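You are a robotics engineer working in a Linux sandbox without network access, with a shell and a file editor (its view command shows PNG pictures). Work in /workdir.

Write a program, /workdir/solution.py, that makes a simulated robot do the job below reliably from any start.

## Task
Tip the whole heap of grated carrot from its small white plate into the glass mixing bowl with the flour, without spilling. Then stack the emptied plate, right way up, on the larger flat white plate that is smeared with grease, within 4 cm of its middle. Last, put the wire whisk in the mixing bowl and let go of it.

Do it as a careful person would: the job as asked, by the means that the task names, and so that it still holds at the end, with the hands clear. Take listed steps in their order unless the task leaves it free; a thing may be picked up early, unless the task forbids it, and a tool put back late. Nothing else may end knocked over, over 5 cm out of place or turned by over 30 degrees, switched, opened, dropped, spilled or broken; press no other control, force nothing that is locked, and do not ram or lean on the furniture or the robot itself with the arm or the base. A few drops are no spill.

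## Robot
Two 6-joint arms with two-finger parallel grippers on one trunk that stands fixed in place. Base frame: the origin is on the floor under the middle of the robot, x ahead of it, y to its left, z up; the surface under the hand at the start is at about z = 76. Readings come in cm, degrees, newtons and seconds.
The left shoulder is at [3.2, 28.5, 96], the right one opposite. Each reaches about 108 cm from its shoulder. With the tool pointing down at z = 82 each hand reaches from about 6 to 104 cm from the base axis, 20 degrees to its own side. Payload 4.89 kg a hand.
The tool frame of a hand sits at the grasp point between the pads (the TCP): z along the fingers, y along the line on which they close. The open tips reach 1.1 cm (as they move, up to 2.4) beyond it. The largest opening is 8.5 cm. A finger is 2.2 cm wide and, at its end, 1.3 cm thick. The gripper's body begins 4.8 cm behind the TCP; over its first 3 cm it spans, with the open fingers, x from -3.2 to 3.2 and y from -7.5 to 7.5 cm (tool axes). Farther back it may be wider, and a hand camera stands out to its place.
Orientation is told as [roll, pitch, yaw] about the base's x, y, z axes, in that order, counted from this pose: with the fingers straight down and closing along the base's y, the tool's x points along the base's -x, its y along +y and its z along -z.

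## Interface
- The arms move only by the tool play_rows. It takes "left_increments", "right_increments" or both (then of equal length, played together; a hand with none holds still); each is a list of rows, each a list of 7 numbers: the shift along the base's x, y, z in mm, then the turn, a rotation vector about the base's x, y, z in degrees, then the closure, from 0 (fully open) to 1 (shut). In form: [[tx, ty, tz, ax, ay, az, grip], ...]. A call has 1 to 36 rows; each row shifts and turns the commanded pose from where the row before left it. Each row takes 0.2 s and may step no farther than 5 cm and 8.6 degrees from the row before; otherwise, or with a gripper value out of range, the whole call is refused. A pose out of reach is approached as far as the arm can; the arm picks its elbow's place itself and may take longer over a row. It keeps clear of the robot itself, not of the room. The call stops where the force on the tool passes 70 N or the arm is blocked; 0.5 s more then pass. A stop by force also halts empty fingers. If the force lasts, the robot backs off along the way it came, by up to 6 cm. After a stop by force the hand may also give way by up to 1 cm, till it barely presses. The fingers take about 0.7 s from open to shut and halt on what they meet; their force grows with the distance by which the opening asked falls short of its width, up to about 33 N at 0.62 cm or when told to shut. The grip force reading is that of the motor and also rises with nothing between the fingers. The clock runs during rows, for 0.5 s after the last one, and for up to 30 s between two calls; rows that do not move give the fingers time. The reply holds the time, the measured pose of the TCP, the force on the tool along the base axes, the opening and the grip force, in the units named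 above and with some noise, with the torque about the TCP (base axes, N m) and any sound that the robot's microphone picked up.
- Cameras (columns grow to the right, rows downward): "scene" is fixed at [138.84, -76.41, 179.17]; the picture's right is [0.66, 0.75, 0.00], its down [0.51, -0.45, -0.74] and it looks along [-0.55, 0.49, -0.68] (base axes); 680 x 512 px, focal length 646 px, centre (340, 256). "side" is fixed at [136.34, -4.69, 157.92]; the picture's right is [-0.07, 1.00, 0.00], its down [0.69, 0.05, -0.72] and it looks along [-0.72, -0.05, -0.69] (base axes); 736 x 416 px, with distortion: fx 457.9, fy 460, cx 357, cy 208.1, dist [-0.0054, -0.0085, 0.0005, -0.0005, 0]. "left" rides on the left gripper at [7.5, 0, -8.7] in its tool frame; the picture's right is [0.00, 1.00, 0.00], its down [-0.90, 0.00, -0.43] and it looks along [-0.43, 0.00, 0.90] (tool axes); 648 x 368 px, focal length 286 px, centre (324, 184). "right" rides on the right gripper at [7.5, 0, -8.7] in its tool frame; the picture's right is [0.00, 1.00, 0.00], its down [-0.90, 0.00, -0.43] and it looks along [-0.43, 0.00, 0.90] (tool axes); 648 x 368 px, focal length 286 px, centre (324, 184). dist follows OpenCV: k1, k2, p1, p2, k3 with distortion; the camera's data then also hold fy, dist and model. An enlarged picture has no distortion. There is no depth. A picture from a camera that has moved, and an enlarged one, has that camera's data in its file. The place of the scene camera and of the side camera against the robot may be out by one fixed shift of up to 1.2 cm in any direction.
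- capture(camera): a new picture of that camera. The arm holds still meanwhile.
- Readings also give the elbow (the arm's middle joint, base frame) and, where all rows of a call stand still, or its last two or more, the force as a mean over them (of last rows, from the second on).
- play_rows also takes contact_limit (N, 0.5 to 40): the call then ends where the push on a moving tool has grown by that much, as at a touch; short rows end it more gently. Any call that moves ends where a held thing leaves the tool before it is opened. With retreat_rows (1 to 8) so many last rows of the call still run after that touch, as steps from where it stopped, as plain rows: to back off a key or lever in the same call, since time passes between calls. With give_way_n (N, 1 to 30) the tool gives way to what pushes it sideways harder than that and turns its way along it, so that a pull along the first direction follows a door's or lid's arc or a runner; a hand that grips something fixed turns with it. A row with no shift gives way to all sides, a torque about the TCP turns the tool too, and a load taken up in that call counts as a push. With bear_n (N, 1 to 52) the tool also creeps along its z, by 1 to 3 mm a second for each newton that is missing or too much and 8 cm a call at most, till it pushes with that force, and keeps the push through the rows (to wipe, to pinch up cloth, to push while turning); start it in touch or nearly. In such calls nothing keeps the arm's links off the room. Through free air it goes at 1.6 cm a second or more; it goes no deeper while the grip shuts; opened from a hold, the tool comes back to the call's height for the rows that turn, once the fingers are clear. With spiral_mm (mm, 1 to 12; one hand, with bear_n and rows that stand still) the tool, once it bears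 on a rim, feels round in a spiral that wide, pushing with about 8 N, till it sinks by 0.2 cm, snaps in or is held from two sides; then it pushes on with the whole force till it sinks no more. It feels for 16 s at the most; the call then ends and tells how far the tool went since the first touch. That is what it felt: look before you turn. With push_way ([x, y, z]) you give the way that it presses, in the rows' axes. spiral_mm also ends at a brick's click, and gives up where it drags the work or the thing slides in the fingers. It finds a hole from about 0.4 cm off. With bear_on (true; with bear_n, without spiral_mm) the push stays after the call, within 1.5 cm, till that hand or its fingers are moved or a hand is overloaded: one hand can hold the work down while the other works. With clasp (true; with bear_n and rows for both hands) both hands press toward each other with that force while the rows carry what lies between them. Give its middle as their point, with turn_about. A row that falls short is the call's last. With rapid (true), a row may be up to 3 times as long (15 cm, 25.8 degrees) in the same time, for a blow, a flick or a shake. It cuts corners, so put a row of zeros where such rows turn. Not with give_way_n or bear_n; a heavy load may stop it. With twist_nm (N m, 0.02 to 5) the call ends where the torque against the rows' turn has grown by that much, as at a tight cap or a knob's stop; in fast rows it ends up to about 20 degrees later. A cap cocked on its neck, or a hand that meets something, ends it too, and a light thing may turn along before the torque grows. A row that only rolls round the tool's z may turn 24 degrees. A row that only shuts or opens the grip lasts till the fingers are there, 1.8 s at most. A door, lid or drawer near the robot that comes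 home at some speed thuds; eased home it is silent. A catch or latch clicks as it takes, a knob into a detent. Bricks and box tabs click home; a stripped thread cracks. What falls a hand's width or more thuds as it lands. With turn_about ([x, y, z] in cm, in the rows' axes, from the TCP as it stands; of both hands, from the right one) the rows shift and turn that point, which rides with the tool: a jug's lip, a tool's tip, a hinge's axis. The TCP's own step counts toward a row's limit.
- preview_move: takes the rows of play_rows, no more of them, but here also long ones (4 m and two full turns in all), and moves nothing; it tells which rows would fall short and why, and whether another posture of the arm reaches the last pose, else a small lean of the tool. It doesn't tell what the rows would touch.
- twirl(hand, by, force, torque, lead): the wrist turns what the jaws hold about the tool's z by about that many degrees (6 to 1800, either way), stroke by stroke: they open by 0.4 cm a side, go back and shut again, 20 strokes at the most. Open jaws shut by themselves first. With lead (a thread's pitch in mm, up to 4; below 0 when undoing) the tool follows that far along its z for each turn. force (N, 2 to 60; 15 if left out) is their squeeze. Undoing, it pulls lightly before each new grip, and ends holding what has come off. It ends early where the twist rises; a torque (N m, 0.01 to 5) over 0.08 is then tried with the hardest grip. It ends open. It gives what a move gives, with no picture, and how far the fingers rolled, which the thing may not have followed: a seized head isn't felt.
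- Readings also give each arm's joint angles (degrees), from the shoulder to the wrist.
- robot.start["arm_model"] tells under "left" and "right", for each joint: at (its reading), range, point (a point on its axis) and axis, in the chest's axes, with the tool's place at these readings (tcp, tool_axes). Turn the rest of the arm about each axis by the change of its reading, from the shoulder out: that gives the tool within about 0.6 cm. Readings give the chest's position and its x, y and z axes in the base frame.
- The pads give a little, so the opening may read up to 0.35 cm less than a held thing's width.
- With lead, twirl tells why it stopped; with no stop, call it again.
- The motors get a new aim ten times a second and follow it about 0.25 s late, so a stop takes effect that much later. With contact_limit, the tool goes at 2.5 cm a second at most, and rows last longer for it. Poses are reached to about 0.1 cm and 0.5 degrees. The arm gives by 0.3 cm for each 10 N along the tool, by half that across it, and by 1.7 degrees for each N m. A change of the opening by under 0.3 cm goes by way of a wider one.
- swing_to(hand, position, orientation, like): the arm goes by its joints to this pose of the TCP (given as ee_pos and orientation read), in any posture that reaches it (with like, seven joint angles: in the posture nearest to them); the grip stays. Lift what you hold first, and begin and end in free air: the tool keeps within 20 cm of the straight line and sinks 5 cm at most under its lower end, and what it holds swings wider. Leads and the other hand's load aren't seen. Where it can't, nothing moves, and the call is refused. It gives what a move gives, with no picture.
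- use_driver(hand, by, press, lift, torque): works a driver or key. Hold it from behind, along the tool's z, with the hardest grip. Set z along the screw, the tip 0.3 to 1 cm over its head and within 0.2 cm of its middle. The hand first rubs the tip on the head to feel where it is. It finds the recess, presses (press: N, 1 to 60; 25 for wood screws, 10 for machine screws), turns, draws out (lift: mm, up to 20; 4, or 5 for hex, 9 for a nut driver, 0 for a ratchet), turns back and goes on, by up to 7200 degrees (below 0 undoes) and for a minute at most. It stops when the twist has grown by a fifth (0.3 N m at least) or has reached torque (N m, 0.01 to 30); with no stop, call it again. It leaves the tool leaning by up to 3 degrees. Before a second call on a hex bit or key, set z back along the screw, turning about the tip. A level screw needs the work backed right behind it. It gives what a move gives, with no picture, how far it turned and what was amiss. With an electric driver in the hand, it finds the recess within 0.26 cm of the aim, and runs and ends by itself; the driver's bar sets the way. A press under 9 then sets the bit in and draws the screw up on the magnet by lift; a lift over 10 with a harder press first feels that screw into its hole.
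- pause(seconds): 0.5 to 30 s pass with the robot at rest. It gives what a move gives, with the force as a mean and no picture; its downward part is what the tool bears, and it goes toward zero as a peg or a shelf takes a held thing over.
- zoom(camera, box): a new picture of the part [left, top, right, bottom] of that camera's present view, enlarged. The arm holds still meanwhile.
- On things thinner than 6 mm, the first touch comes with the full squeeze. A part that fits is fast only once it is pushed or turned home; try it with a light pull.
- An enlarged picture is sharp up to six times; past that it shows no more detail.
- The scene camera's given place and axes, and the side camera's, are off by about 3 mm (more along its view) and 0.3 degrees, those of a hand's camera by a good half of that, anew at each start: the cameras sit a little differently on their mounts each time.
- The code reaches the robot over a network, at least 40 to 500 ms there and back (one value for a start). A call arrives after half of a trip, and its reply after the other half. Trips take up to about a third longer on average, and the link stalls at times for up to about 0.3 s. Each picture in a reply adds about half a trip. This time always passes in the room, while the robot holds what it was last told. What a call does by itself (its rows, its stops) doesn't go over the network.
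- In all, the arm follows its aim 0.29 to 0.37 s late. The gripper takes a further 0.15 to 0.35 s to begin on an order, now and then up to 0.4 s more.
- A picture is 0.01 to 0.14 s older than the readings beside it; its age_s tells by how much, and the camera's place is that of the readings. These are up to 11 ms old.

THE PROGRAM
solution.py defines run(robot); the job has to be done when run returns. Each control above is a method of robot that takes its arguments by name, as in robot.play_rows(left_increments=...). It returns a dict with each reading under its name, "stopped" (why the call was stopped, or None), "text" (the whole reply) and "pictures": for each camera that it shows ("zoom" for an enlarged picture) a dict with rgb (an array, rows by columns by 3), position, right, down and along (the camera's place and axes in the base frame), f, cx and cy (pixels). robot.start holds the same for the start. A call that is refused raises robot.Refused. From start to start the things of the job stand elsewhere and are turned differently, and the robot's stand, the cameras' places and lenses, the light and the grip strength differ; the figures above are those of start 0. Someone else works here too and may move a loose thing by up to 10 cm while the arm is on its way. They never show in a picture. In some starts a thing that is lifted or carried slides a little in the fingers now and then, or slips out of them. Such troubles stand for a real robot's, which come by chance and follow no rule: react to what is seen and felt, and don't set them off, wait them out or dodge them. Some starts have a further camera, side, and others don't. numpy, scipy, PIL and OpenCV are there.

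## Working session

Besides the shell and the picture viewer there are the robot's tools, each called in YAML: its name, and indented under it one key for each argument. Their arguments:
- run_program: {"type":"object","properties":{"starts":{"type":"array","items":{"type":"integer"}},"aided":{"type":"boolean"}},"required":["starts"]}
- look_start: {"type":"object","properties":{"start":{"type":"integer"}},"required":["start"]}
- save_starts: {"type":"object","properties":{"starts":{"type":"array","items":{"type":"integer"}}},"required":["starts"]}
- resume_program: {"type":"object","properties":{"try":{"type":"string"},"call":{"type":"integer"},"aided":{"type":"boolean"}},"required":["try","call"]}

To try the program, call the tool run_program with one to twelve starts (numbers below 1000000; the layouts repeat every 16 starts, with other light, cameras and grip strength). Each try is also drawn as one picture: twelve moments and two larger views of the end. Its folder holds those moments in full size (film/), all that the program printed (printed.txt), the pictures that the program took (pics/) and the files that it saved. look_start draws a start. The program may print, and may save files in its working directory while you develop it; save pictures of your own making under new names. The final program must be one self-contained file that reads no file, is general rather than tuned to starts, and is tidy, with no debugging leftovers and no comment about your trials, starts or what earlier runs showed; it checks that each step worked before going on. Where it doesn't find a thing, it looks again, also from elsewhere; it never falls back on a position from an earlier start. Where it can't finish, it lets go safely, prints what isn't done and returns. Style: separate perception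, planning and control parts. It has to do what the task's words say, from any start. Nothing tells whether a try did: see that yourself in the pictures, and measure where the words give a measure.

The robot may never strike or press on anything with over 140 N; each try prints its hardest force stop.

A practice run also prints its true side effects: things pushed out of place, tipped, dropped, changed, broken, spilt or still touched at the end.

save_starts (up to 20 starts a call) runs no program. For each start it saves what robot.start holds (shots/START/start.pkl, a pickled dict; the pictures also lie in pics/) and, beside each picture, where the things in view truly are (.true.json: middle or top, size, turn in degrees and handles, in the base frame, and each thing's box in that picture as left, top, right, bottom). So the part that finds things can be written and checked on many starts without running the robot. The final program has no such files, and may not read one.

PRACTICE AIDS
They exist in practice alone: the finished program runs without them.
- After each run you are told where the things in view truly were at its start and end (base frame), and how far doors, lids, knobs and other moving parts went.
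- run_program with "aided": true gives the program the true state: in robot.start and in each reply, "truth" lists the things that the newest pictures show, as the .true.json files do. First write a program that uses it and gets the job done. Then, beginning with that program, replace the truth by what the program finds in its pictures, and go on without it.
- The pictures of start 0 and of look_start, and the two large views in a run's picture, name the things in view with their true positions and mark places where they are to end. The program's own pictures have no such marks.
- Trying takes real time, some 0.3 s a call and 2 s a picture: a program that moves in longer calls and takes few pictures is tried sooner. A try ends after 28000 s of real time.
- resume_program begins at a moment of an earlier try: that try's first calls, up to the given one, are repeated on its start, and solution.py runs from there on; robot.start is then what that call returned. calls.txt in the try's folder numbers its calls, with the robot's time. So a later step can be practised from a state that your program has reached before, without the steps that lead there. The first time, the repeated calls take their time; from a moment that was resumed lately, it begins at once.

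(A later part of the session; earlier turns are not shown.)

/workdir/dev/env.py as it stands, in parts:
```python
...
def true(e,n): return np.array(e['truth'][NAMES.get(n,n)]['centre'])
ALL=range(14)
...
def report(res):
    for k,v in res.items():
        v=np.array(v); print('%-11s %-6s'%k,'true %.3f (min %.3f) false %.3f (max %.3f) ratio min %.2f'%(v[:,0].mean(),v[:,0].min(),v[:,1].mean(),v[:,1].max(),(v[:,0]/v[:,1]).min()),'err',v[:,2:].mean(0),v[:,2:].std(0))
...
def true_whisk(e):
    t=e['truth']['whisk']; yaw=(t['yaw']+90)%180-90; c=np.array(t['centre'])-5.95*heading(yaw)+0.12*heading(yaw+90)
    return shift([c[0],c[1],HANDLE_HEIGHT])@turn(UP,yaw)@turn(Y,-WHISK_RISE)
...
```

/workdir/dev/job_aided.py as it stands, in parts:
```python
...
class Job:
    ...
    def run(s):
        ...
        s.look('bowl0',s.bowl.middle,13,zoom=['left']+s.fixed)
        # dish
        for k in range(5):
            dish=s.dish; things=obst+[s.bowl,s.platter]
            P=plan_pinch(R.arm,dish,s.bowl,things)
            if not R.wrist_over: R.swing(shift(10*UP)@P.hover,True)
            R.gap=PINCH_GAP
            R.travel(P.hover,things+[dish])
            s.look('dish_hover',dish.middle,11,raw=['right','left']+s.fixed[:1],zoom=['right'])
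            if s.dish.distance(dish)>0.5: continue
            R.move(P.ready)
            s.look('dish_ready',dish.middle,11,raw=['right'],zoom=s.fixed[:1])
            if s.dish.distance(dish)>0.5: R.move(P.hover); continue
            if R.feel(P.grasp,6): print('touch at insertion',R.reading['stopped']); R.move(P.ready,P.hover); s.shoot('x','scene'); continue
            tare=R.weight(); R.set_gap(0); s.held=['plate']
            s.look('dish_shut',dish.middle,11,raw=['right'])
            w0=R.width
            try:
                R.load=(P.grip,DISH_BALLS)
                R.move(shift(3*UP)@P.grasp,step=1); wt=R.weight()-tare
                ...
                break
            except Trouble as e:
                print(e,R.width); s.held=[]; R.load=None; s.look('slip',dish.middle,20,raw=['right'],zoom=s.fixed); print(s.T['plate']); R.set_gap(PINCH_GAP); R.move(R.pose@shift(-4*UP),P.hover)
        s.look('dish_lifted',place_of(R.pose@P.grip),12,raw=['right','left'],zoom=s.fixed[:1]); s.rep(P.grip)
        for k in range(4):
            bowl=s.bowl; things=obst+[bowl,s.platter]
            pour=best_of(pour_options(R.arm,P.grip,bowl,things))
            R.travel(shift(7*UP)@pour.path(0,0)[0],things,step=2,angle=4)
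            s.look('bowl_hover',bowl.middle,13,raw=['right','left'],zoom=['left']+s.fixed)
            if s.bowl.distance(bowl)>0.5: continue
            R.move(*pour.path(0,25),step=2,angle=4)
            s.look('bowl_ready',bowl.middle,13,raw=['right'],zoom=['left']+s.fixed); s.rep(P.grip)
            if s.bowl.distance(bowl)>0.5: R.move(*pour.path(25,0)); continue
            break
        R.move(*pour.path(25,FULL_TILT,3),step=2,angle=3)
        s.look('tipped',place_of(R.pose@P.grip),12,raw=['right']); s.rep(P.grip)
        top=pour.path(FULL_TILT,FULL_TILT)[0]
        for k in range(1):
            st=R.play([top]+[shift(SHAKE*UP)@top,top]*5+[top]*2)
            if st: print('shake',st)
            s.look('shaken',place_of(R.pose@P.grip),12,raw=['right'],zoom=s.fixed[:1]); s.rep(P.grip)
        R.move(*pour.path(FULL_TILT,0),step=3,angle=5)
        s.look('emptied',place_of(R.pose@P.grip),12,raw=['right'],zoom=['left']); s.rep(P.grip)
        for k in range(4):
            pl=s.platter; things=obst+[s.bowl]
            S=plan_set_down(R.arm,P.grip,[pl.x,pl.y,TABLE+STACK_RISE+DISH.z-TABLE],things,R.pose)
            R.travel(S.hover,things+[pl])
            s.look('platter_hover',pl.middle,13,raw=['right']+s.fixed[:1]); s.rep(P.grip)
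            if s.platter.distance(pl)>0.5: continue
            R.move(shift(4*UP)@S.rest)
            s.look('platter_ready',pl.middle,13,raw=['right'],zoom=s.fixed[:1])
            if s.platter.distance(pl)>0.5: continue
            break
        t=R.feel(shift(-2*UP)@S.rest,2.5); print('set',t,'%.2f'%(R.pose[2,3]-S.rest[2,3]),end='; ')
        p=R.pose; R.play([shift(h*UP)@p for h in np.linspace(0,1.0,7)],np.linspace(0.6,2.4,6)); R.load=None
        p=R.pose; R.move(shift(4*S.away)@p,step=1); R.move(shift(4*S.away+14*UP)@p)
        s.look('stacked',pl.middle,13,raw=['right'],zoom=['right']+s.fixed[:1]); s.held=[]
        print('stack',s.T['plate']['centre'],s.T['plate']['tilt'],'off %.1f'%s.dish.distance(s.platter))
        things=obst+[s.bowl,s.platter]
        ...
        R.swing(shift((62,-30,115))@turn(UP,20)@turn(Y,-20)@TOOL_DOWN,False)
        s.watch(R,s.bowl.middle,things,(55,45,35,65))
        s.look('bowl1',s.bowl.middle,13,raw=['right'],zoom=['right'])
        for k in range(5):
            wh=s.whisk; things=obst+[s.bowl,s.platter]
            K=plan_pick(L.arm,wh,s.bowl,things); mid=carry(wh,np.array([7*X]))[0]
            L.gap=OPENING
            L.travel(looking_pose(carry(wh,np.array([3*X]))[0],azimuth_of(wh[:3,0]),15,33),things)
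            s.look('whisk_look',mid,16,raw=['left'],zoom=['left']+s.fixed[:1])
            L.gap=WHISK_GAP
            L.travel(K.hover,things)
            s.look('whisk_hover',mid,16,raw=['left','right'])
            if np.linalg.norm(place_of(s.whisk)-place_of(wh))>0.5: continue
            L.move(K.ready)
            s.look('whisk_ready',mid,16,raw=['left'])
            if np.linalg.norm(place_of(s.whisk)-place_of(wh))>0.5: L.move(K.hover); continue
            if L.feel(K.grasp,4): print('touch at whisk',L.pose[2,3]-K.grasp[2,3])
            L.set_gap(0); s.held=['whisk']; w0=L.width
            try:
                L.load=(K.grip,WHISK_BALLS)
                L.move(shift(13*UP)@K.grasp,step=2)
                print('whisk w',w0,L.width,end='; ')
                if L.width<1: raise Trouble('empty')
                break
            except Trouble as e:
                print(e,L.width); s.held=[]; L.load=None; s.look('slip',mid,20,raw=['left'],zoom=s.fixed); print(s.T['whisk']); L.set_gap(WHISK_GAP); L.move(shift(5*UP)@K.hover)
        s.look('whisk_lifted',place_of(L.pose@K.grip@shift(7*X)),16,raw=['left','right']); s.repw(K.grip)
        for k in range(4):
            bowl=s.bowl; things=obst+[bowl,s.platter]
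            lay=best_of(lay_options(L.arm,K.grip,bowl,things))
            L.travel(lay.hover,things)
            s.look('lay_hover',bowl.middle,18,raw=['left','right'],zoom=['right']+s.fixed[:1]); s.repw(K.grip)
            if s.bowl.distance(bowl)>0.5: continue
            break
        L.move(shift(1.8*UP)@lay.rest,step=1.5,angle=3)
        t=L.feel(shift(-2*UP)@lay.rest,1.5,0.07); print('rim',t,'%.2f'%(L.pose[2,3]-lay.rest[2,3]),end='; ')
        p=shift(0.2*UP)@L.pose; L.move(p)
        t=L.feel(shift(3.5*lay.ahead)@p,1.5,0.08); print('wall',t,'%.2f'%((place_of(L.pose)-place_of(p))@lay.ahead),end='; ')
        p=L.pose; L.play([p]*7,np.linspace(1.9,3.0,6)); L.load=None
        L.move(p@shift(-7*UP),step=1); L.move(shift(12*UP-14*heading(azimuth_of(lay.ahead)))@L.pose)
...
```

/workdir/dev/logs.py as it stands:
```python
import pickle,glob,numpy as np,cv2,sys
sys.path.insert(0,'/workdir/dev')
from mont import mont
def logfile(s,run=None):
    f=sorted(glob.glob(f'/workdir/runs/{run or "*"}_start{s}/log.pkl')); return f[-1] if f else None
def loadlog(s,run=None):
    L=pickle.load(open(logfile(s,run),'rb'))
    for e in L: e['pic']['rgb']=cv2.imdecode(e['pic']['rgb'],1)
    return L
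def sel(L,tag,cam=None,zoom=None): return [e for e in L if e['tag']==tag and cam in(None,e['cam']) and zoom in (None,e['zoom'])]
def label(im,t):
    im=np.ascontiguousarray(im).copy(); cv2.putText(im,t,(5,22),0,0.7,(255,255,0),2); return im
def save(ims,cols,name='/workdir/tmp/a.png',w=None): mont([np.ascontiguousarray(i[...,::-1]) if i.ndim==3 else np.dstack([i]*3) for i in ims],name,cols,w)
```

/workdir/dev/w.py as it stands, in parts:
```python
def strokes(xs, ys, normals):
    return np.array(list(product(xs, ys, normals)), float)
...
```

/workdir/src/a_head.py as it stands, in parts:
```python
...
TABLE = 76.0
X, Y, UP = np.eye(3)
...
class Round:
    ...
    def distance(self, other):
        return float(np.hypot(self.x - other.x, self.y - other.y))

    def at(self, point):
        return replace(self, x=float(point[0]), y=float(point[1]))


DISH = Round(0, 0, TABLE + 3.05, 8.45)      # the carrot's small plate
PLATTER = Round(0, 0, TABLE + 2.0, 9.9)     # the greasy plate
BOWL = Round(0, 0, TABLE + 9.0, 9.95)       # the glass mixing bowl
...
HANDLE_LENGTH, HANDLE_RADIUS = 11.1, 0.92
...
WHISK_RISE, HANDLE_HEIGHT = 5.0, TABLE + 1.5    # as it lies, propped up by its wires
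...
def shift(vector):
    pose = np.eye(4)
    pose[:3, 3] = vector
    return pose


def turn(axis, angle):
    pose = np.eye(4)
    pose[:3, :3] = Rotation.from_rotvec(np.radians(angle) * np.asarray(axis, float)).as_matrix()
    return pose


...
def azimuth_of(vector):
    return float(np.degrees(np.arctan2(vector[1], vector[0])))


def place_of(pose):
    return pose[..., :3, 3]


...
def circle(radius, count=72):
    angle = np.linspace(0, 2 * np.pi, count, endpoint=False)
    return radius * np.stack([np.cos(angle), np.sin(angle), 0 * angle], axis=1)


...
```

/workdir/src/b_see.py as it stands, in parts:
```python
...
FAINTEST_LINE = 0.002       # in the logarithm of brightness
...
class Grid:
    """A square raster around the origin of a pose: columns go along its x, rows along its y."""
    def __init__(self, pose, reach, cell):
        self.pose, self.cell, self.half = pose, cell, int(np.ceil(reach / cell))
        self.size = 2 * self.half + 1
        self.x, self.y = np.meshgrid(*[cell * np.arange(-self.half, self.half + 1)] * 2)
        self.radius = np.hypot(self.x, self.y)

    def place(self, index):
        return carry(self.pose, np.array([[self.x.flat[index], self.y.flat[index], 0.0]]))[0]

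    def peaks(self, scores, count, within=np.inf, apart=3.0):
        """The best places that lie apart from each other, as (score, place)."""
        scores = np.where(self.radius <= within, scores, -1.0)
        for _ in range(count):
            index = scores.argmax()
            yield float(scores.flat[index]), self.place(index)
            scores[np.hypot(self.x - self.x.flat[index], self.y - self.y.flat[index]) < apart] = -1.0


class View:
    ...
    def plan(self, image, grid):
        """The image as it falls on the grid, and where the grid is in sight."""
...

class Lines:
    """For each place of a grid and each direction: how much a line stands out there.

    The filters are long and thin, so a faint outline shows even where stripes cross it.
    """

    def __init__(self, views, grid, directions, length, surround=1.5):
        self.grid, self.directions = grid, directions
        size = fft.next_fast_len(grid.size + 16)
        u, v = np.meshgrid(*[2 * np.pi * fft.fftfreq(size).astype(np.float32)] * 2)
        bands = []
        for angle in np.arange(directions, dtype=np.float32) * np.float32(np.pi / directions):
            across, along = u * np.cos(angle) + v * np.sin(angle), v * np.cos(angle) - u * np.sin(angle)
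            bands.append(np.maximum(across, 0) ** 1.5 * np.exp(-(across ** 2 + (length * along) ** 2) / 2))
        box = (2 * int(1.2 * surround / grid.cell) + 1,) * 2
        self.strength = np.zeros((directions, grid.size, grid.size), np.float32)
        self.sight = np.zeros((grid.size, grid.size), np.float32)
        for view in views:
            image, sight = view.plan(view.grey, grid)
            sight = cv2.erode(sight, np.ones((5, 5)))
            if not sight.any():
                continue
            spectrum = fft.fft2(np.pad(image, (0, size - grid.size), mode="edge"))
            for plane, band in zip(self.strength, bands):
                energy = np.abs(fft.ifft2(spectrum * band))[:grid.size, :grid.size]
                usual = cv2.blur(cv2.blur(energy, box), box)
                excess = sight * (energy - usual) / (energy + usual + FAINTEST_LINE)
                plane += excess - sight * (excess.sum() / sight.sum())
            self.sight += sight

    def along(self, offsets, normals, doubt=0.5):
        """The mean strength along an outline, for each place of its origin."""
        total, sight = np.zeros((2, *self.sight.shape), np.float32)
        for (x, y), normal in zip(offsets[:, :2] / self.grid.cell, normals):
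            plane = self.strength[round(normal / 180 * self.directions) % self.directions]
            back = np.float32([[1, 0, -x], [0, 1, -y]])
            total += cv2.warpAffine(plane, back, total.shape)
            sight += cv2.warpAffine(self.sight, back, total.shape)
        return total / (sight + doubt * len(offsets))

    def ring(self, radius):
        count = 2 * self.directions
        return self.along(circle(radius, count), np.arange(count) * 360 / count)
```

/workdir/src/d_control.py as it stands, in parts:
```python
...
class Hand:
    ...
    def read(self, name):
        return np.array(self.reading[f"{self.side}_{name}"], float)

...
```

```bash
cd /workdir; python3 - <<'E'
s=open('/workdir/src/b_see.py').read()
s=s[:s.index('class Lines:')]
s=s.replace("""    def peaks(self, scores, count, within=np.inf, apart=3.0):
        \"\"\"The best places that lie apart from each other, as (score, place).\"\"\"
        scores = np.where(self.radius <= within, scores, -1.0)
""","""    def peaks(self, scores, count, apart=3.0):
        \"\"\"The best places that lie apart from each other, as indices into the scores.\"\"\"
        scores = scores.copy()
""").replace("            yield float(scores.flat[index]), self.place(index)\n","            yield index\n").replace("        self.radius = np.hypot(self.x, self.y)\n","")
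s+='''class Lines:
    """For each place of a plane and each direction: how much a line stands out there.

    The filters are long and thin, so a faint outline shows even where stripes cross it.
    """

    def __init__(self, views, grid, directions, width, length):
        self.grid, self.directions = grid, directions
        size = fft.next_fast_len(grid.size + 16)
        u, v = np.meshgrid(*[2 * np.pi * fft.fftfreq(size, grid.cell).astype(np.float32)] * 2)
        bands = []
        for angle in np.arange(directions, dtype=np.float32) * np.float32(np.pi / directions):
            across = (u * np.cos(angle) + v * np.sin(angle)) * float(width)
            along = (v * np.cos(angle) - u * np.sin(angle)) * float(length)
            bands.append(np.maximum(across, 0) ** 1.5 * np.exp(-(across ** 2 + along ** 2) / 2))
        box = (2 * int(1.8 / grid.cell) + 1,) * 2
        self.strength = np.zeros((directions, grid.size, grid.size), np.float32)
        self.sight = np.zeros((grid.size, grid.size), np.float32)
        for view in views:
            image, sight = view.plan(view.grey, grid)
            sight = cv2.erode(sight, np.ones((5, 5)))
            if not sight.any():
                continue
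            spectrum = fft.fft2(np.pad(image, (0, size - grid.size), mode="edge"))
            for plane, band in zip(self.strength, bands):
                energy = np.abs(fft.ifft2(spectrum * band))[:grid.size, :grid.size]
                usual = cv2.blur(cv2.blur(energy, box), box)
                excess = sight * (energy - usual) / (energy + usual + FAINTEST_LINE)
                plane += excess - sight * (excess.sum() / sight.sum())
            self.sight += sight

    def along(self, strokes, window, azimuth=0.0):
        """The mean strength on strokes (x, y, normal), for each place of a smaller grid."""
        total, sight = np.zeros((2, window.size, window.size), np.float32)
        corners = np.rint(strokes[:, :2] @ turn(UP, azimuth)[:2, :2].T / window.cell).astype(int)
        for (column, row), normal in zip(corners + self.grid.half - window.half, strokes[:, 2]):
            part = np.s_[row:row + window.size, column:column + window.size]
            total += self.strength[round((normal + azimuth) / 180 * self.directions) % self.directions][part]
            sight += self.sight[part]
        return total / (sight + 0.4 * len(strokes))


def ring_strokes(radius, count):
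    return circle(radius, count) + np.outer(np.arange(count) * 360 / count, UP)


# What shows of each thing: rings as (height, radius, width of the line), and the score it needs.
OUTLINES = {DISH: [(TABLE + 2.8, 8.4, 0.1)],
            PLATTER: [(TABLE + 2.0, 9.9, 0.1)],
            BOWL: [(TABLE + 8.9, 9.95, 0.1), (TABLE + 1.25, 7.2, 0.25)]}    # rim and flour


def outline_scores(views, thing, window):
    """How well the thing's rings are seen, if it stands at each place of the window."""
    kind, scores = replace(thing, x=0, y=0), 0.0
    x, y = place_of(window.pose)[:2]
    for height, radius, width in OUTLINES[kind]:
        width = max(width, window.cell)
        grid = Grid(shift([x, y, height]), window.half * window.cell + radius + 2, window.cell)
        directions = 24 if width < 0.15 else 12
        lines = Lines(views, grid, directions, width, 0.8)
        scores += lines.along(ring_strokes(radius, 4 * directions), window)
    return cv2.GaussianBlur(scores, (0, 0), 1.0)


def find_round(views, thing, reach):
    """Likely places of the thing within reach of where it was, as (score, thing), best first."""
    wide = Grid(shift(thing.middle), reach, 0.22)
    found = []
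    for index in wide.peaks(outline_scores(views, thing, wide), 2):
        close = Grid(shift(wide.place(index)), 1.0, 0.1)
        scores = outline_scores(views, thing, close)
        found.append((float(scores.max()), thing.at(close.place(scores.argmax()))))
    return sorted(found, key=lambda item: -item[0])


HANDLE_SIDES = np.array(list(product(np.linspace(-4.8, 4.8, 7), (-HANDLE_RADIUS, HANDLE_RADIUS), [90])))
HANDLE_INSIDE = np.array(list(product(np.linspace(-5, 5, 6), [0], (-45, -22, 0, 22, 45))))
WIRES = np.array([[x, slope * (x - 5.0), 90 + np.degrees(np.arctan(slope))]
                  for x, slope in product((7.5, 9, 10.5, 12, 13.5), (-0.27, -0.11, 0.11, 0.27))])


def whisk_scores(views, window, azimuths):
    """Scores of the handle and of the wires, for each azimuth and each place of the window."""
    grid = Grid(window.pose, window.half * window.cell + 15, window.cell)
    long = Lines(views, grid, 36 if window.cell < 0.15 else 24, window.cell, 0.9)
    short = Lines(views, grid, 8, window.cell, 0.45)
    handle = [long.along(HANDLE_SIDES, window, azimuth) - 0.7 * short.along(HANDLE_INSIDE, window, azimuth)
              for azimuth in azimuths]
    return np.array(handle), np.array([long.along(WIRES, window, azimuth) for azimuth in azimuths])


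def fit_whisk(views, whisk):
    """The whisk's pose close to the given one, in that pose's plane, and its score."""
    window, azimuths = Grid(whisk, 2.2, 0.11), np.arange(-7.5, 7.6, 1.5)
    handle, wires = whisk_scores(views, window, azimuths)
    best, index = divmod(int((handle + wires).argmax()), window.size ** 2)
    pose = whisk @ shift([window.x.flat[index], window.y.flat[index], 0]) @ turn(UP, azimuths[best])
    return float(min(handle[best].flat[index], 2.5 * wires[best].flat[index])), pose


def lying_whisk(place, azimuth):
    return shift([place[0], place[1], HANDLE_HEIGHT]) @ turn(UP, azimuth) @ turn(Y, -WHISK_RISE)


def find_whisk(views, around, reach):
    """Likely poses of the whisk on the table, as (score, pose), best first."""
    window, azimuths = Grid(shift([*around[:2], HANDLE_HEIGHT + 0.3]), reach, 0.2), np.arange(0, 360, 7.5)
    handle, wires = whisk_scores(views, window, azimuths)
    scores = handle + 1.5 * wires
    found = []
    for index in window.peaks(scores.max(axis=0), 3, apart=4.0):
        azimuth = azimuths[scores.reshape(len(azimuths), -1)[:, index].argmax()]
        found += [fit_whisk(views, lying_whisk(window.place(index), azimuth + back)) for back in (0, 180)]
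    return sorted(found, key=lambda item: -item[0])
'''
open('/workdir/src/b_see.py','w').write(s)
E
cat > dev/ev1.py <<'E'
exec(open('/workdir/dev/env.py').read())
F=lambda *a:(lambda L:sel(L,*a)[-1:])
J=[('dish','scan',scanviews),('dish','hover',F('dish_hover','right',False)),('dish','hoverz',F('dish_hover','right',True)),('dish','ready',F('dish_ready','right')),('platter','scan',scanviews),('platter','hover',F('platter_hover','right')),('platter','ready',F('platter_ready','right')),('bowl','scan',scanviews),('bowl','L',F('bowl0','left')),('bowl','hover',F('bowl_hover','right')),('bowl','ready',F('bowl_ready','right')),('bowl','fixed',lambda L:sel(L,'bowl_ready','scene')+sel(L,'bowl_ready','side')),('bowl','R',F('bowl1','right',True)),('bowl','lay',F('lay_hover','right',True)),('bowl','layL',F('lay_hover','left'))]
res={};tm={}
for s in ALL:
    L=loadlog(s)
    for n,k,f in J:
        E=f(L)
        if not E: continue
        c=true(E[-1],n); M={'dish':DISH,'platter':PLATTER,'bowl':BOWL}[n]; t=time.time()
        r=find_round([view(e) for e in E],M.at((70,-5)) if k=='scan' else M.at(c+[1.03,-2.04,0]),50 if k=='scan' else 12); tm[n,k]=round(time.time()-t,1)
        good=[x for x in r if x[1].distance(M.at(c))<2]; bad=[x for x in r if x[1].distance(M.at(c))>=2]
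        if not good: print('missed',s,n,k); continue
        res.setdefault((n,k),[]).append((good[0][0],bad[0][0] if bad else 0.01,*(good[0][1].middle-c)[:2]))
report(res); print(tm)
E
cat > dev/ev2.py <<'E'
exec(open('/workdir/dev/env.py').read())
F=lambda *a:(lambda L:sel(L,*a)[-1:])
J=[('scan',scanviews),('look',F('whisk_look','left',False)),('lookz',F('whisk_look','left',True)),('hover',F('whisk_hover','left')),('ready',F('whisk_ready','left')),('R',F('whisk_hover','right'))]
res={};tm={}
for s in ALL:
    L=loadlog(s)
    for k,f in J:
        E=f(L)
        if not E: continue
        W=true_whisk(E[-1]); t=time.time()
        r=find_whisk([view(e) for e in E],(70,-5) if k=='scan' else place_of(W)+[1.03,-2.04,0],50 if k=='scan' else 12); tm[k]=round(time.time()-t,1)
        d=lambda P:np.linalg.inv(W)@P
        ok=lambda x: np.linalg.norm(place_of(d(x[1])))<3 and d(x[1])[0,0]>0.9
        good=[x for x in r if ok(x)]; bad=[x for x in r if not ok(x)]
        if not good: print('missed',s,k); continue
        D=d(good[0][1]); res.setdefault(('whisk',k),[]).append((good[0][0],bad[0][0],*place_of(D)[:2],azimuth_of(D[:3,0])))
report(res); print(tm)
E
export OMP_NUM_THREADS=1 OPENBLAS_NUM_THREADS=1; (python3 dev/ev1.py > tmp/ev1.txt 2>&1 &  python3 dev/ev2.py > tmp/ev2.txt 2>&1; wait); cat tmp/ev1.txt tmp/ev2.txt
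```

```text
dish        scan   true 0.490 (min 0.428) false 0.222 (max 0.318) ratio min 1.61 err [ 0.07 -0.12] [0.14 0.15]
dish        hover  true 0.461 (min 0.420) false 0.105 (max 0.157) ratio min 2.84 err [ 0.03 -0.06] [0.17 0.09]
dish        hoverz true 0.487 (min 0.438) false 0.117 (max 0.140) ratio min 3.35 err [ 0.03 -0.05] [0.17 0.09]
dish        ready  true 0.342 (min 0.271) false 0.100 (max 0.129) ratio min 2.16 err [0.18 0.02] [0.55 0.14]
platter     scan   true 0.463 (min 0.404) false 0.137 (max 0.201) ratio min 2.01 err [ 0.12 -0.03] [0.14 0.14]
platter     hover  true 0.392 (min 0.302) false 0.094 (max 0.146) ratio min 2.60 err [0.01 0.04] [0.17 0.12]
platter     ready  true 0.333 (min 0.290) false 0.175 (max 0.207) ratio min 1.56 err [-0.03  0.04] [0.16 0.15]
bowl        scan   true 0.455 (min 0.379) false 0.169 (max 0.231) ratio min 1.72 err [-0.05 -0.06] [0.18 0.17]
bowl        L      true 0.414 (min 0.384) false 0.169 (max 0.190) ratio min 2.02 err [-0.13  0.18] [0.13 0.2 ]
bowl        hover  true 0.442 (min 0.400) false 0.183 (max 0.215) ratio min 1.88 err [ 0.02 -0.01] [0.29 0.11]
bowl        ready  true 0.212 (min 0.168) false 0.171 (max 0.264) ratio min 0.75 err [0.21 0.49] [0.43 0.17]
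bowl        fixed  true 0.374 (min 0.246) false 0.183 (max 0.267) ratio min 1.31 err [ 0.17 -0.18] [0.36 0.59]
bowl        R      true 0.433 (min 0.391) false 0.168 (max 0.215) ratio min 1.92 err [-0.12 -0.21] [0.2  0.21]
bowl        lay    true 0.443 (min 0.382) false 0.163 (max 0.192) ratio min 2.24 err [-0.24 -0.33] [0.21 0.17]
bowl        layL   true 0.425 (min 0.359) false 0.186 (max 0.228) ratio min 1.60 err [-0.27  0.09] [0.15 0.21]
{('dish', 'scan'): 1.0, ('dish', 'hover'): 0.1, ('dish', 'hoverz'): 0.1, ('dish', 'ready'): 0.1, ('platter', 'scan'): 1.1, ('platter', 'hover'): 0.2, ('platter', 'ready'): 0.2, ('bowl', 'scan'): 2.5, ('bowl', 'L'): 0.3, ('bowl', 'hover'): 0.2, ('bowl', 'ready'): 0.3, ('bowl', 'fixed'): 0.4, ('bowl', 'R'): 0.2, ('bowl', 'lay'): 0.2, ('bowl', 'layL'): 0.2}
<string>:24: RuntimeWarning: divide by zero encountered in divide
whisk       scan   true 0.563 (min 0.471) false 0.275 (max 0.487) ratio min 1.16 err [-0.64 -0.09 -0.05] [0.42 0.2  1.08]
whisk       look   true 0.642 (min 0.518) false 0.372 (max 0.453) ratio min 1.21 err [ 0.16 -0.01 -0.43] [0.45 0.16 0.67]
whisk       lookz  true 0.716 (min 0.632) false 0.427 (max 0.540) ratio min 1.27 err [ 0.22  0.02 -0.67] [0.27 0.13 0.57]
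whisk       hover  true 0.525 (min 0.373) false 0.282 (max 0.404) ratio min 1.15 err [ 0.2  -0.01 -0.2 ] [1.02 0.14 0.77]
whisk       ready  true 0.603 (min 0.442) false 0.344 (max 0.465) ratio min 0.95 err [ 0.56 -0.02 -0.77] [0.71 0.15 0.95]
whisk       R      true 0.388 (min 0.332) false 0.336 (max 0.403) ratio min 1.03 err [-1.25 -0.68  1.97] [0.44 0.22 1.56]
{'scan': 8.2, 'look': 1.7, 'lookz': 1.7, 'hover': 1.7, 'ready': 1.7, 'R': 1.7}
```

```bash
cd /workdir && ls -la . src dev runs && cat src/a_head.py
```

```text
.:
total 72
drwxr-xr-x  9 agent agent  4096 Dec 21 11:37 .
drwxr-xr-x 22 root  root   4096 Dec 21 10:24 ..
drwxr-xr-x  2 agent agent  4096 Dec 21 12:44 dev
drwxr-xr-x  2 agent agent  4096 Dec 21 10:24 pics
drwxr-xr-x 39 agent agent  4096 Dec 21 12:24 runs
drwxr-xr-x 18 agent agent  4096 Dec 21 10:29 shots
-rw-r--r--  1 agent agent 36729 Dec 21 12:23 solution.py
drwxr-xr-x  2 agent agent  4096 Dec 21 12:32 src
drwxr-xr-x  3 agent agent  4096 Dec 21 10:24 start0
drwxr-xr-x  2 agent agent  4096 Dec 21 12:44 tmp

dev:
total 112
drwxr-xr-x 2 agent agent  4096 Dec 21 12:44 .
drwxr-xr-x 9 agent agent  4096 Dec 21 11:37 ..
-rw-r--r-- 1 agent agent  3594 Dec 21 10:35 base.py
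-rw-r--r-- 1 agent agent   441 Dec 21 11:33 data.py
-rw-r--r-- 1 agent agent  1235 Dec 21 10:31 e1.py
-rw-r--r-- 1 agent agent   728 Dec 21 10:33 e2.py
-rw-r--r-- 1 agent agent  2008 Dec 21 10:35 e3.py
-rw-r--r-- 1 agent agent   972 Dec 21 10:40 e4.py
-rw-r--r-- 1 agent agent  2186 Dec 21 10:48 e5.py
-rw-r--r-- 1 agent agent  1611 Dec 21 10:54 e6.py
-rw-r--r-- 1 agent agent  1883 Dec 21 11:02 e7.py
-rw-r--r-- 1 agent agent  1461 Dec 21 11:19 e8.py
-rw-r--r-- 1 agent agent  1035 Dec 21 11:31 e9.py
-rw-r--r-- 1 agent agent  2052 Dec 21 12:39 env.py
-rw-r--r-- 1 agent agent  1343 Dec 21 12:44 ev1.py
-rw-r--r-- 1 agent agent   958 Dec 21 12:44 ev2.py
-rw-r--r-- 1 agent agent  2762 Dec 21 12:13 exp1.py
-rw-r--r-- 1 agent agent  1717 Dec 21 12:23 exp2.py
-rw-r--r-- 1 agent agent 10847 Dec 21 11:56 job_aided.py
-rw-r--r-- 1 agent agent   765 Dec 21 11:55 logs.py
-rw-r--r-- 1 agent agent   598 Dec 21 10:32 mont.py
-rw-r--r-- 1 agent agent  2606 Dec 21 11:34 p1.py
-rw-r--r-- 1 agent agent   696 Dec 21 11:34 p2.py
-rw-r--r-- 1 agent agent  1851 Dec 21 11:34 p3.py
-rw-r--r-- 1 agent agent  1506 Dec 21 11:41 t1.py
-rw-r--r-- 1 agent agent  1505 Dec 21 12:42 w.py

runs:
total 156
drwxr-xr-x 39 agent agent 4096 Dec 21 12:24 .
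drwxr-xr-x  9 agent agent 4096 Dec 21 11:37 ..
drwxr-xr-x  4 agent agent 4096 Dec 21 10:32 002_start3
drwxr-xr-x  4 agent agent 4096 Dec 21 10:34 003_start9
drwxr-xr-x  4 agent agent 4096 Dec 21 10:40 004_start8
drwxr-xr-x  4 agent agent 4096 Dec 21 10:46 005_start8
drwxr-xr-x  4 agent agent 4096 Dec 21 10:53 006_start8
drwxr-xr-x  4 agent agent 4096 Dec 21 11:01 007_start8
drwxr-xr-x  4 agent agent 4096 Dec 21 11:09 008_start8
drwxr-xr-x  4 agent agent 4096 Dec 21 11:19 009_start8
drwxr-xr-x  4 agent agent 4096 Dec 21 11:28 010_start8
drwxr-xr-x  4 agent agent 4096 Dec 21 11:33 011_start0
drwxr-xr-x  4 agent agent 4096 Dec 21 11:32 011_start10
drwxr-xr-x  4 agent agent 4096 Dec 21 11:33 011_start11
drwxr-xr-x  4 agent agent 4096 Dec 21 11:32 011_start13
drwxr-xr-x  4 agent agent 4096 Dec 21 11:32 011_start14
drwxr-xr-x  4 agent agent 4096 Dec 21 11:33 011_start2
drwxr-xr-x  4 agent agent 4096 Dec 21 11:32 011_start4
drwxr-xr-x  4 agent agent 4096 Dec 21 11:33 011_start6
drwxr-xr-x  4 agent agent 4096 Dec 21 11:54 012_start0
drwxr-xr-x  4 agent agent 4096 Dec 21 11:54 012_start1
drwxr-xr-x  4 agent agent 4096 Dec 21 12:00 013_start10
drwxr-xr-x  4 agent agent 4096 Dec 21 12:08 013_start11
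drwxr-xr-x  4 agent agent 4096 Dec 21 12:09 013_start12
drwxr-xr-x  4 agent agent 4096 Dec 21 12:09 013_start13
drwxr-xr-x  4 agent agent 4096 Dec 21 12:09 013_start2
drwxr-xr-x  4 agent agent 4096 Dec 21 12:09 013_start3
drwxr-xr-x  4 agent agent 4096 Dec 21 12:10 013_start4
drwxr-xr-x  4 agent agent 4096 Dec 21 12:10 013_start5
drwxr-xr-x  4 agent agent 4096 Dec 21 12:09 013_start6
drwxr-xr-x  4 agent agent 4096 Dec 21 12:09 013_start7
drwxr-xr-x  4 agent agent 4096 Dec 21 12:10 013_start8
drwxr-xr-x  4 agent agent 4096 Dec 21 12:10 013_start9
drwxr-xr-x  4 agent agent 4096 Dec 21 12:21 014_start0
drwxr-xr-x  4 agent agent 4096 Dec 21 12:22 014_start10
drwxr-xr-x  4 agent agent 4096 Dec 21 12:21 014_start13
drwxr-xr-x  4 agent agent 4096 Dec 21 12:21 014_start6
drwxr-xr-x  4 agent agent 4096 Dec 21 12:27 015_start0
drwxr-xr-x  4 agent agent 4096 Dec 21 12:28 015_start1

src:
total 52
drwxr-xr-x 2 agent agent  4096 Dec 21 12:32 .
drwxr-xr-x 9 agent agent  4096 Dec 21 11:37 ..
-rw-r--r-- 1 agent agent  8625 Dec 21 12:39 a_head.py
-rw-r--r-- 1 agent agent  9715 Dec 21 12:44 b_see.py
-rw-r--r-- 1 agent agent 10928 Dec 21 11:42 c_plan.py
-rw-r--r-- 1 agent agent  4615 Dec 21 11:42 d_control.py
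"""Tip the grated carrot into the mixing bowl, stack its plate, put the whisk in the bowl.

Lengths are in cm and angles in degrees, in the robot's base frame. A pose is a 4 x 4 matrix.
The file has four parts: geometry, perception, planning and control.
"""
from dataclasses import dataclass, replace
from itertools import product

import cv2
import numpy as np
from scipy import fft
from scipy.optimize import least_squares, minimize
from scipy.spatial.transform import Rotation

# ======================================================================================
# Geometry: the things of the job, poses and the arms
# ======================================================================================

TABLE = 76.0
X, Y, UP = np.eye(3)


@dataclass(frozen=True)
class Round:
    """An upright round thing, told by its rim: middle, height over the floor, radius."""
    x: float
    y: float
    z: float
    radius: float

    @property
    def middle(self):
        return np.array([self.x, self.y, self.z])

    def distance(self, other):
        return float(np.hypot(self.x - other.x, self.y - other.y))

    def at(self, point):
        return replace(self, x=float(point[0]), y=float(point[1]))


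DISH = Round(0, 0, TABLE + 3.05, 8.45)      # the carrot's small plate
PLATTER = Round(0, 0, TABLE + 2.0, 9.9)     # the greasy plate
BOWL = Round(0, 0, TABLE + 9.0, 9.95)       # the glass mixing bowl
DISH_DEPTH, DISH_FOOT, DISH_SLOPE = 3.0, 4.4, 30.0
STACK_RISE = 0.55                           # thickness of the greasy plate's floor
BOWL_INSIDE = 8.3                           # radius of the bowl's wall at half its height

# The whisk's frame lies in the middle of its handle, with x towards the wires.
HANDLE_LENGTH, HANDLE_RADIUS = 11.1, 0.92
WHISK_TIP, WHISK_BULB, BULB_RADIUS = 19.5, 15.8, 2.9
WHISK_RISE, HANDLE_HEIGHT = 5.0, TABLE + 1.5    # as it lies, propped up by its wires

OPENING = 8.5
TIP_REACH = 2.4                             # of the shut fingers, beyond the TCP
TOOL_DOWN = np.diag([-1.0, 1.0, -1.0, 1.0])


def shift(vector):
    pose = np.eye(4)
    pose[:3, 3] = vector
    return pose


def turn(axis, angle):
    pose = np.eye(4)
    pose[:3, :3] = Rotation.from_rotvec(np.radians(angle) * np.asarray(axis, float)).as_matrix()
    return pose


def heading(azimuth):
    return np.array([np.cos(np.radians(azimuth)), np.sin(np.radians(azimuth)), 0.0])


def azimuth_of(vector):
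    return float(np.degrees(np.arctan2(vector[1], vector[0])))


def place_of(pose):
    return pose[..., :3, 3]


def carry(poses, points):
    """Points of a frame, told in the base frame for one pose or for a stack of them."""
    return points @ np.swapaxes(poses[..., :3, :3], -1, -2) + poses[..., None, :3, 3]


def step_between(a, b):
    """The shift and the rotation vector, both in base axes, that lead from a to b."""
    spin = Rotation.from_matrix(b[:3, :3] @ a[:3, :3].T).as_rotvec(degrees=True)
    return place_of(b) - place_of(a), spin


def densify(poses, step=2.0, angle=5.0):
    """A path through the poses whose steps are no longer than the given ones."""
    path = [poses[0]]
    for a, b in zip(poses, poses[1:]):
        move, spin = step_between(a, b)
        count = max(1, int(np.ceil(max(np.linalg.norm(move) / step, np.linalg.norm(spin) / angle))))
        share = np.arange(1, count + 1)[:, None] / count
        part = np.tile(np.eye(4), (count, 1, 1))
        part[:, :3, :3] = Rotation.from_rotvec(share * spin, degrees=True).as_matrix() @ a[:3, :3]
        part[:, :3, 3] = place_of(a) + share * move
        path.extend(part)


def eased(poses, step, angle):
    """Like densify, but gathering and losing speed gently, and ending at rest."""
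    fine = densify(poses, step / 8, angle / 8)
    index, last = [0], len(fine) - 1
    while index[-1] < last:
        pace = min(8, 2 * len(index), max(1, int(np.sqrt(4 * (last - index[-1])) - 1)))
        index.append(min(last, index[-1] + pace))
    return fine[index + [last]]


def circle(radius, count=72):
    angle = np.linspace(0, 2 * np.pi, count, endpoint=False)
    return radius * np.stack([np.cos(angle), np.sin(angle), 0 * angle], axis=1)


def balls(points, radius):
    points = np.atleast_2d(np.asarray(points, float))
    return np.column_stack([points, np.full(len(points), radius)])


def carry_balls(pose, spheres):
    return np.column_stack([carry(pose, spheres[:, :3]), spheres[:, 3]])


def gripper_balls(width):
    """Spheres (x, y, z, radius) that cover the gripper, its camera and the wrist."""
    half, back = width / 2, 1.3 * (width / OPENING) ** 2
    fingers = [[0, side * y, z - back, radius] for side in (-1, 1) for y, z, radius in (
        (half + 0.6, 1.4, 1.3), (half + 0.6, -0.6, 1.4), (half + 2.2, -2.7, 1.9),
        (5.3 + width / 9, -6.8, 1.9))]
    body = [[0, 0, -6.0, 2.6], [0, 0, -8.0, 3.6], [0, 0, -11.5, 4.0], [0, 0, -16, 4.1],
            [0, 0, -21, 4.2], [0, 0, -26, 4.3], [8.0, 0, -9.8, 2.4], [5.0, 0, -11, 1.5]]
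    return np.array(fingers + body)


DISH_BALLS = np.vstack([balls(circle(DISH.radius - 0.2, 24), 0.3),
                        balls(circle(6.4, 16) - 1.1 * UP, 0.4),
                        balls(circle(DISH_FOOT, 12) - (DISH_DEPTH - 0.3) * UP, 0.3)])
WHISK_BALLS = np.vstack([balls(np.outer([-6.5, -3, 0, 3, 6], X), 1.1), balls(9.5 * X, 1.7),
                         balls(np.outer([13, 16.6], X), BULB_RADIUS)])


class Kinematics:
    """Closed-form joint angles and link places of one arm, from the robot's arm model."""

    def __init__(self, start, side):
        model = start["arm_model"][side]
        point, axis = np.array(model["point"]), np.array(model["axis"])
        self.mirror = np.array([1.0, -1.0 if side == "left" else 1.0, 1.0])
        self.base = point[0] + np.array(start["chest position"])
        self.limits = np.delete(np.array(model["range"]), 2, axis=0)
        self.upper = np.linalg.norm(np.cross(point[3] - point[1], axis[1]))
        self.fore = np.linalg.norm(np.cross(point[4] - point[3], axis[1]))
        self.offset = abs((point[5] - point[0]) @ axis[1])
        self.wrist = abs((point[6] - point[5]) @ axis[5])
        self.tool = abs((np.array(model["tcp"]) - point[5]) @ axis[6])

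    def solve(self, poses, wrist_over):
        """Joint angles, their least distance from a limit or singularity, and link spheres.

        With wrist_over the wrist hangs over a level tool and so stays clear of the table.
        """
        tool_x, tool_z = poses[:, :3, 0] * self.mirror, poses[:, :3, 2] * self.mirror
        centre = (place_of(poses) - self.base) * self.mirror - self.tool * tool_z
        span = np.hypot(centre[:, 0], centre[:, 1])
        q1 = np.arctan2(centre[:, 1], centre[:, 0]) - np.arcsin(np.minimum(1, self.offset / span))
        out = np.stack([np.cos(q1), np.sin(q1), 0 * q1], axis=1)
        across = np.cross(UP, out)
        q5 = np.arccos(np.clip((tool_z * across).sum(1), -1, 1)) * (-1 if wrist_over else 1)
        sign = np.sign(q5)
        slant = np.arctan2(-sign * tool_z[:, 2], sign * (tool_z * out).sum(1))
        link = np.sin(slant)[:, None] * out + np.cos(slant)[:, None] * UP
        joint = centre - self.wrist * link - self.offset * across
        far, high = (joint * out).sum(1), joint[:, 2]
        bend = (far ** 2 + high ** 2 - self.upper ** 2 - self.fore ** 2) / (2 * self.upper * self.fore)
        q3 = np.arccos(np.clip(bend, -1, 1))
        q2 = np.arctan2(far, high) - np.arctan2(self.fore * np.sin(q3),
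                                                self.upper + self.fore * np.cos(q3))
        q6 = np.arctan2((np.cross(-link, tool_x) * tool_z).sum(1), -(link * tool_x).sum(1))
        joints = np.degrees(np.stack([q1, q2, q3, np.pi / 2 + q2 + q3 - slant, q5, q6], axis=1))
        wrap = self.limits[3].mean() - 180
        joints[:, 3] = (joints[:, 3] - wrap) % 360 + wrap
        slack = np.minimum(joints - self.limits[:, 0], self.limits[:, 1] - joints).min(axis=1)
        slack = np.minimum.reduce([slack, np.abs(joints[:, 4]) - 8, 172 - np.abs(joints[:, 4]),
                                   (joints[:, 2] - 12) * 0.7, (span - 22) * 3])
        slack = np.where(bend > 1, slack - 100 * (bend - 1), slack)
        elbow = self.upper * (np.sin(q2)[:, None] * out + np.cos(q2)[:, None] * UP)
        links = [centre - reach * link for reach in (5.0, 10.0, 13.0)]
        links += [joint + reach * across for reach in (8.0, 3.0, -2.0)]
        links += [joint + share * (elbow - joint) for share in np.arange(1, 7) / 6]
        return joints, slack, np.stack(links, axis=1) * self.mirror + self.base


LINK_RADIUS = 4.5
```

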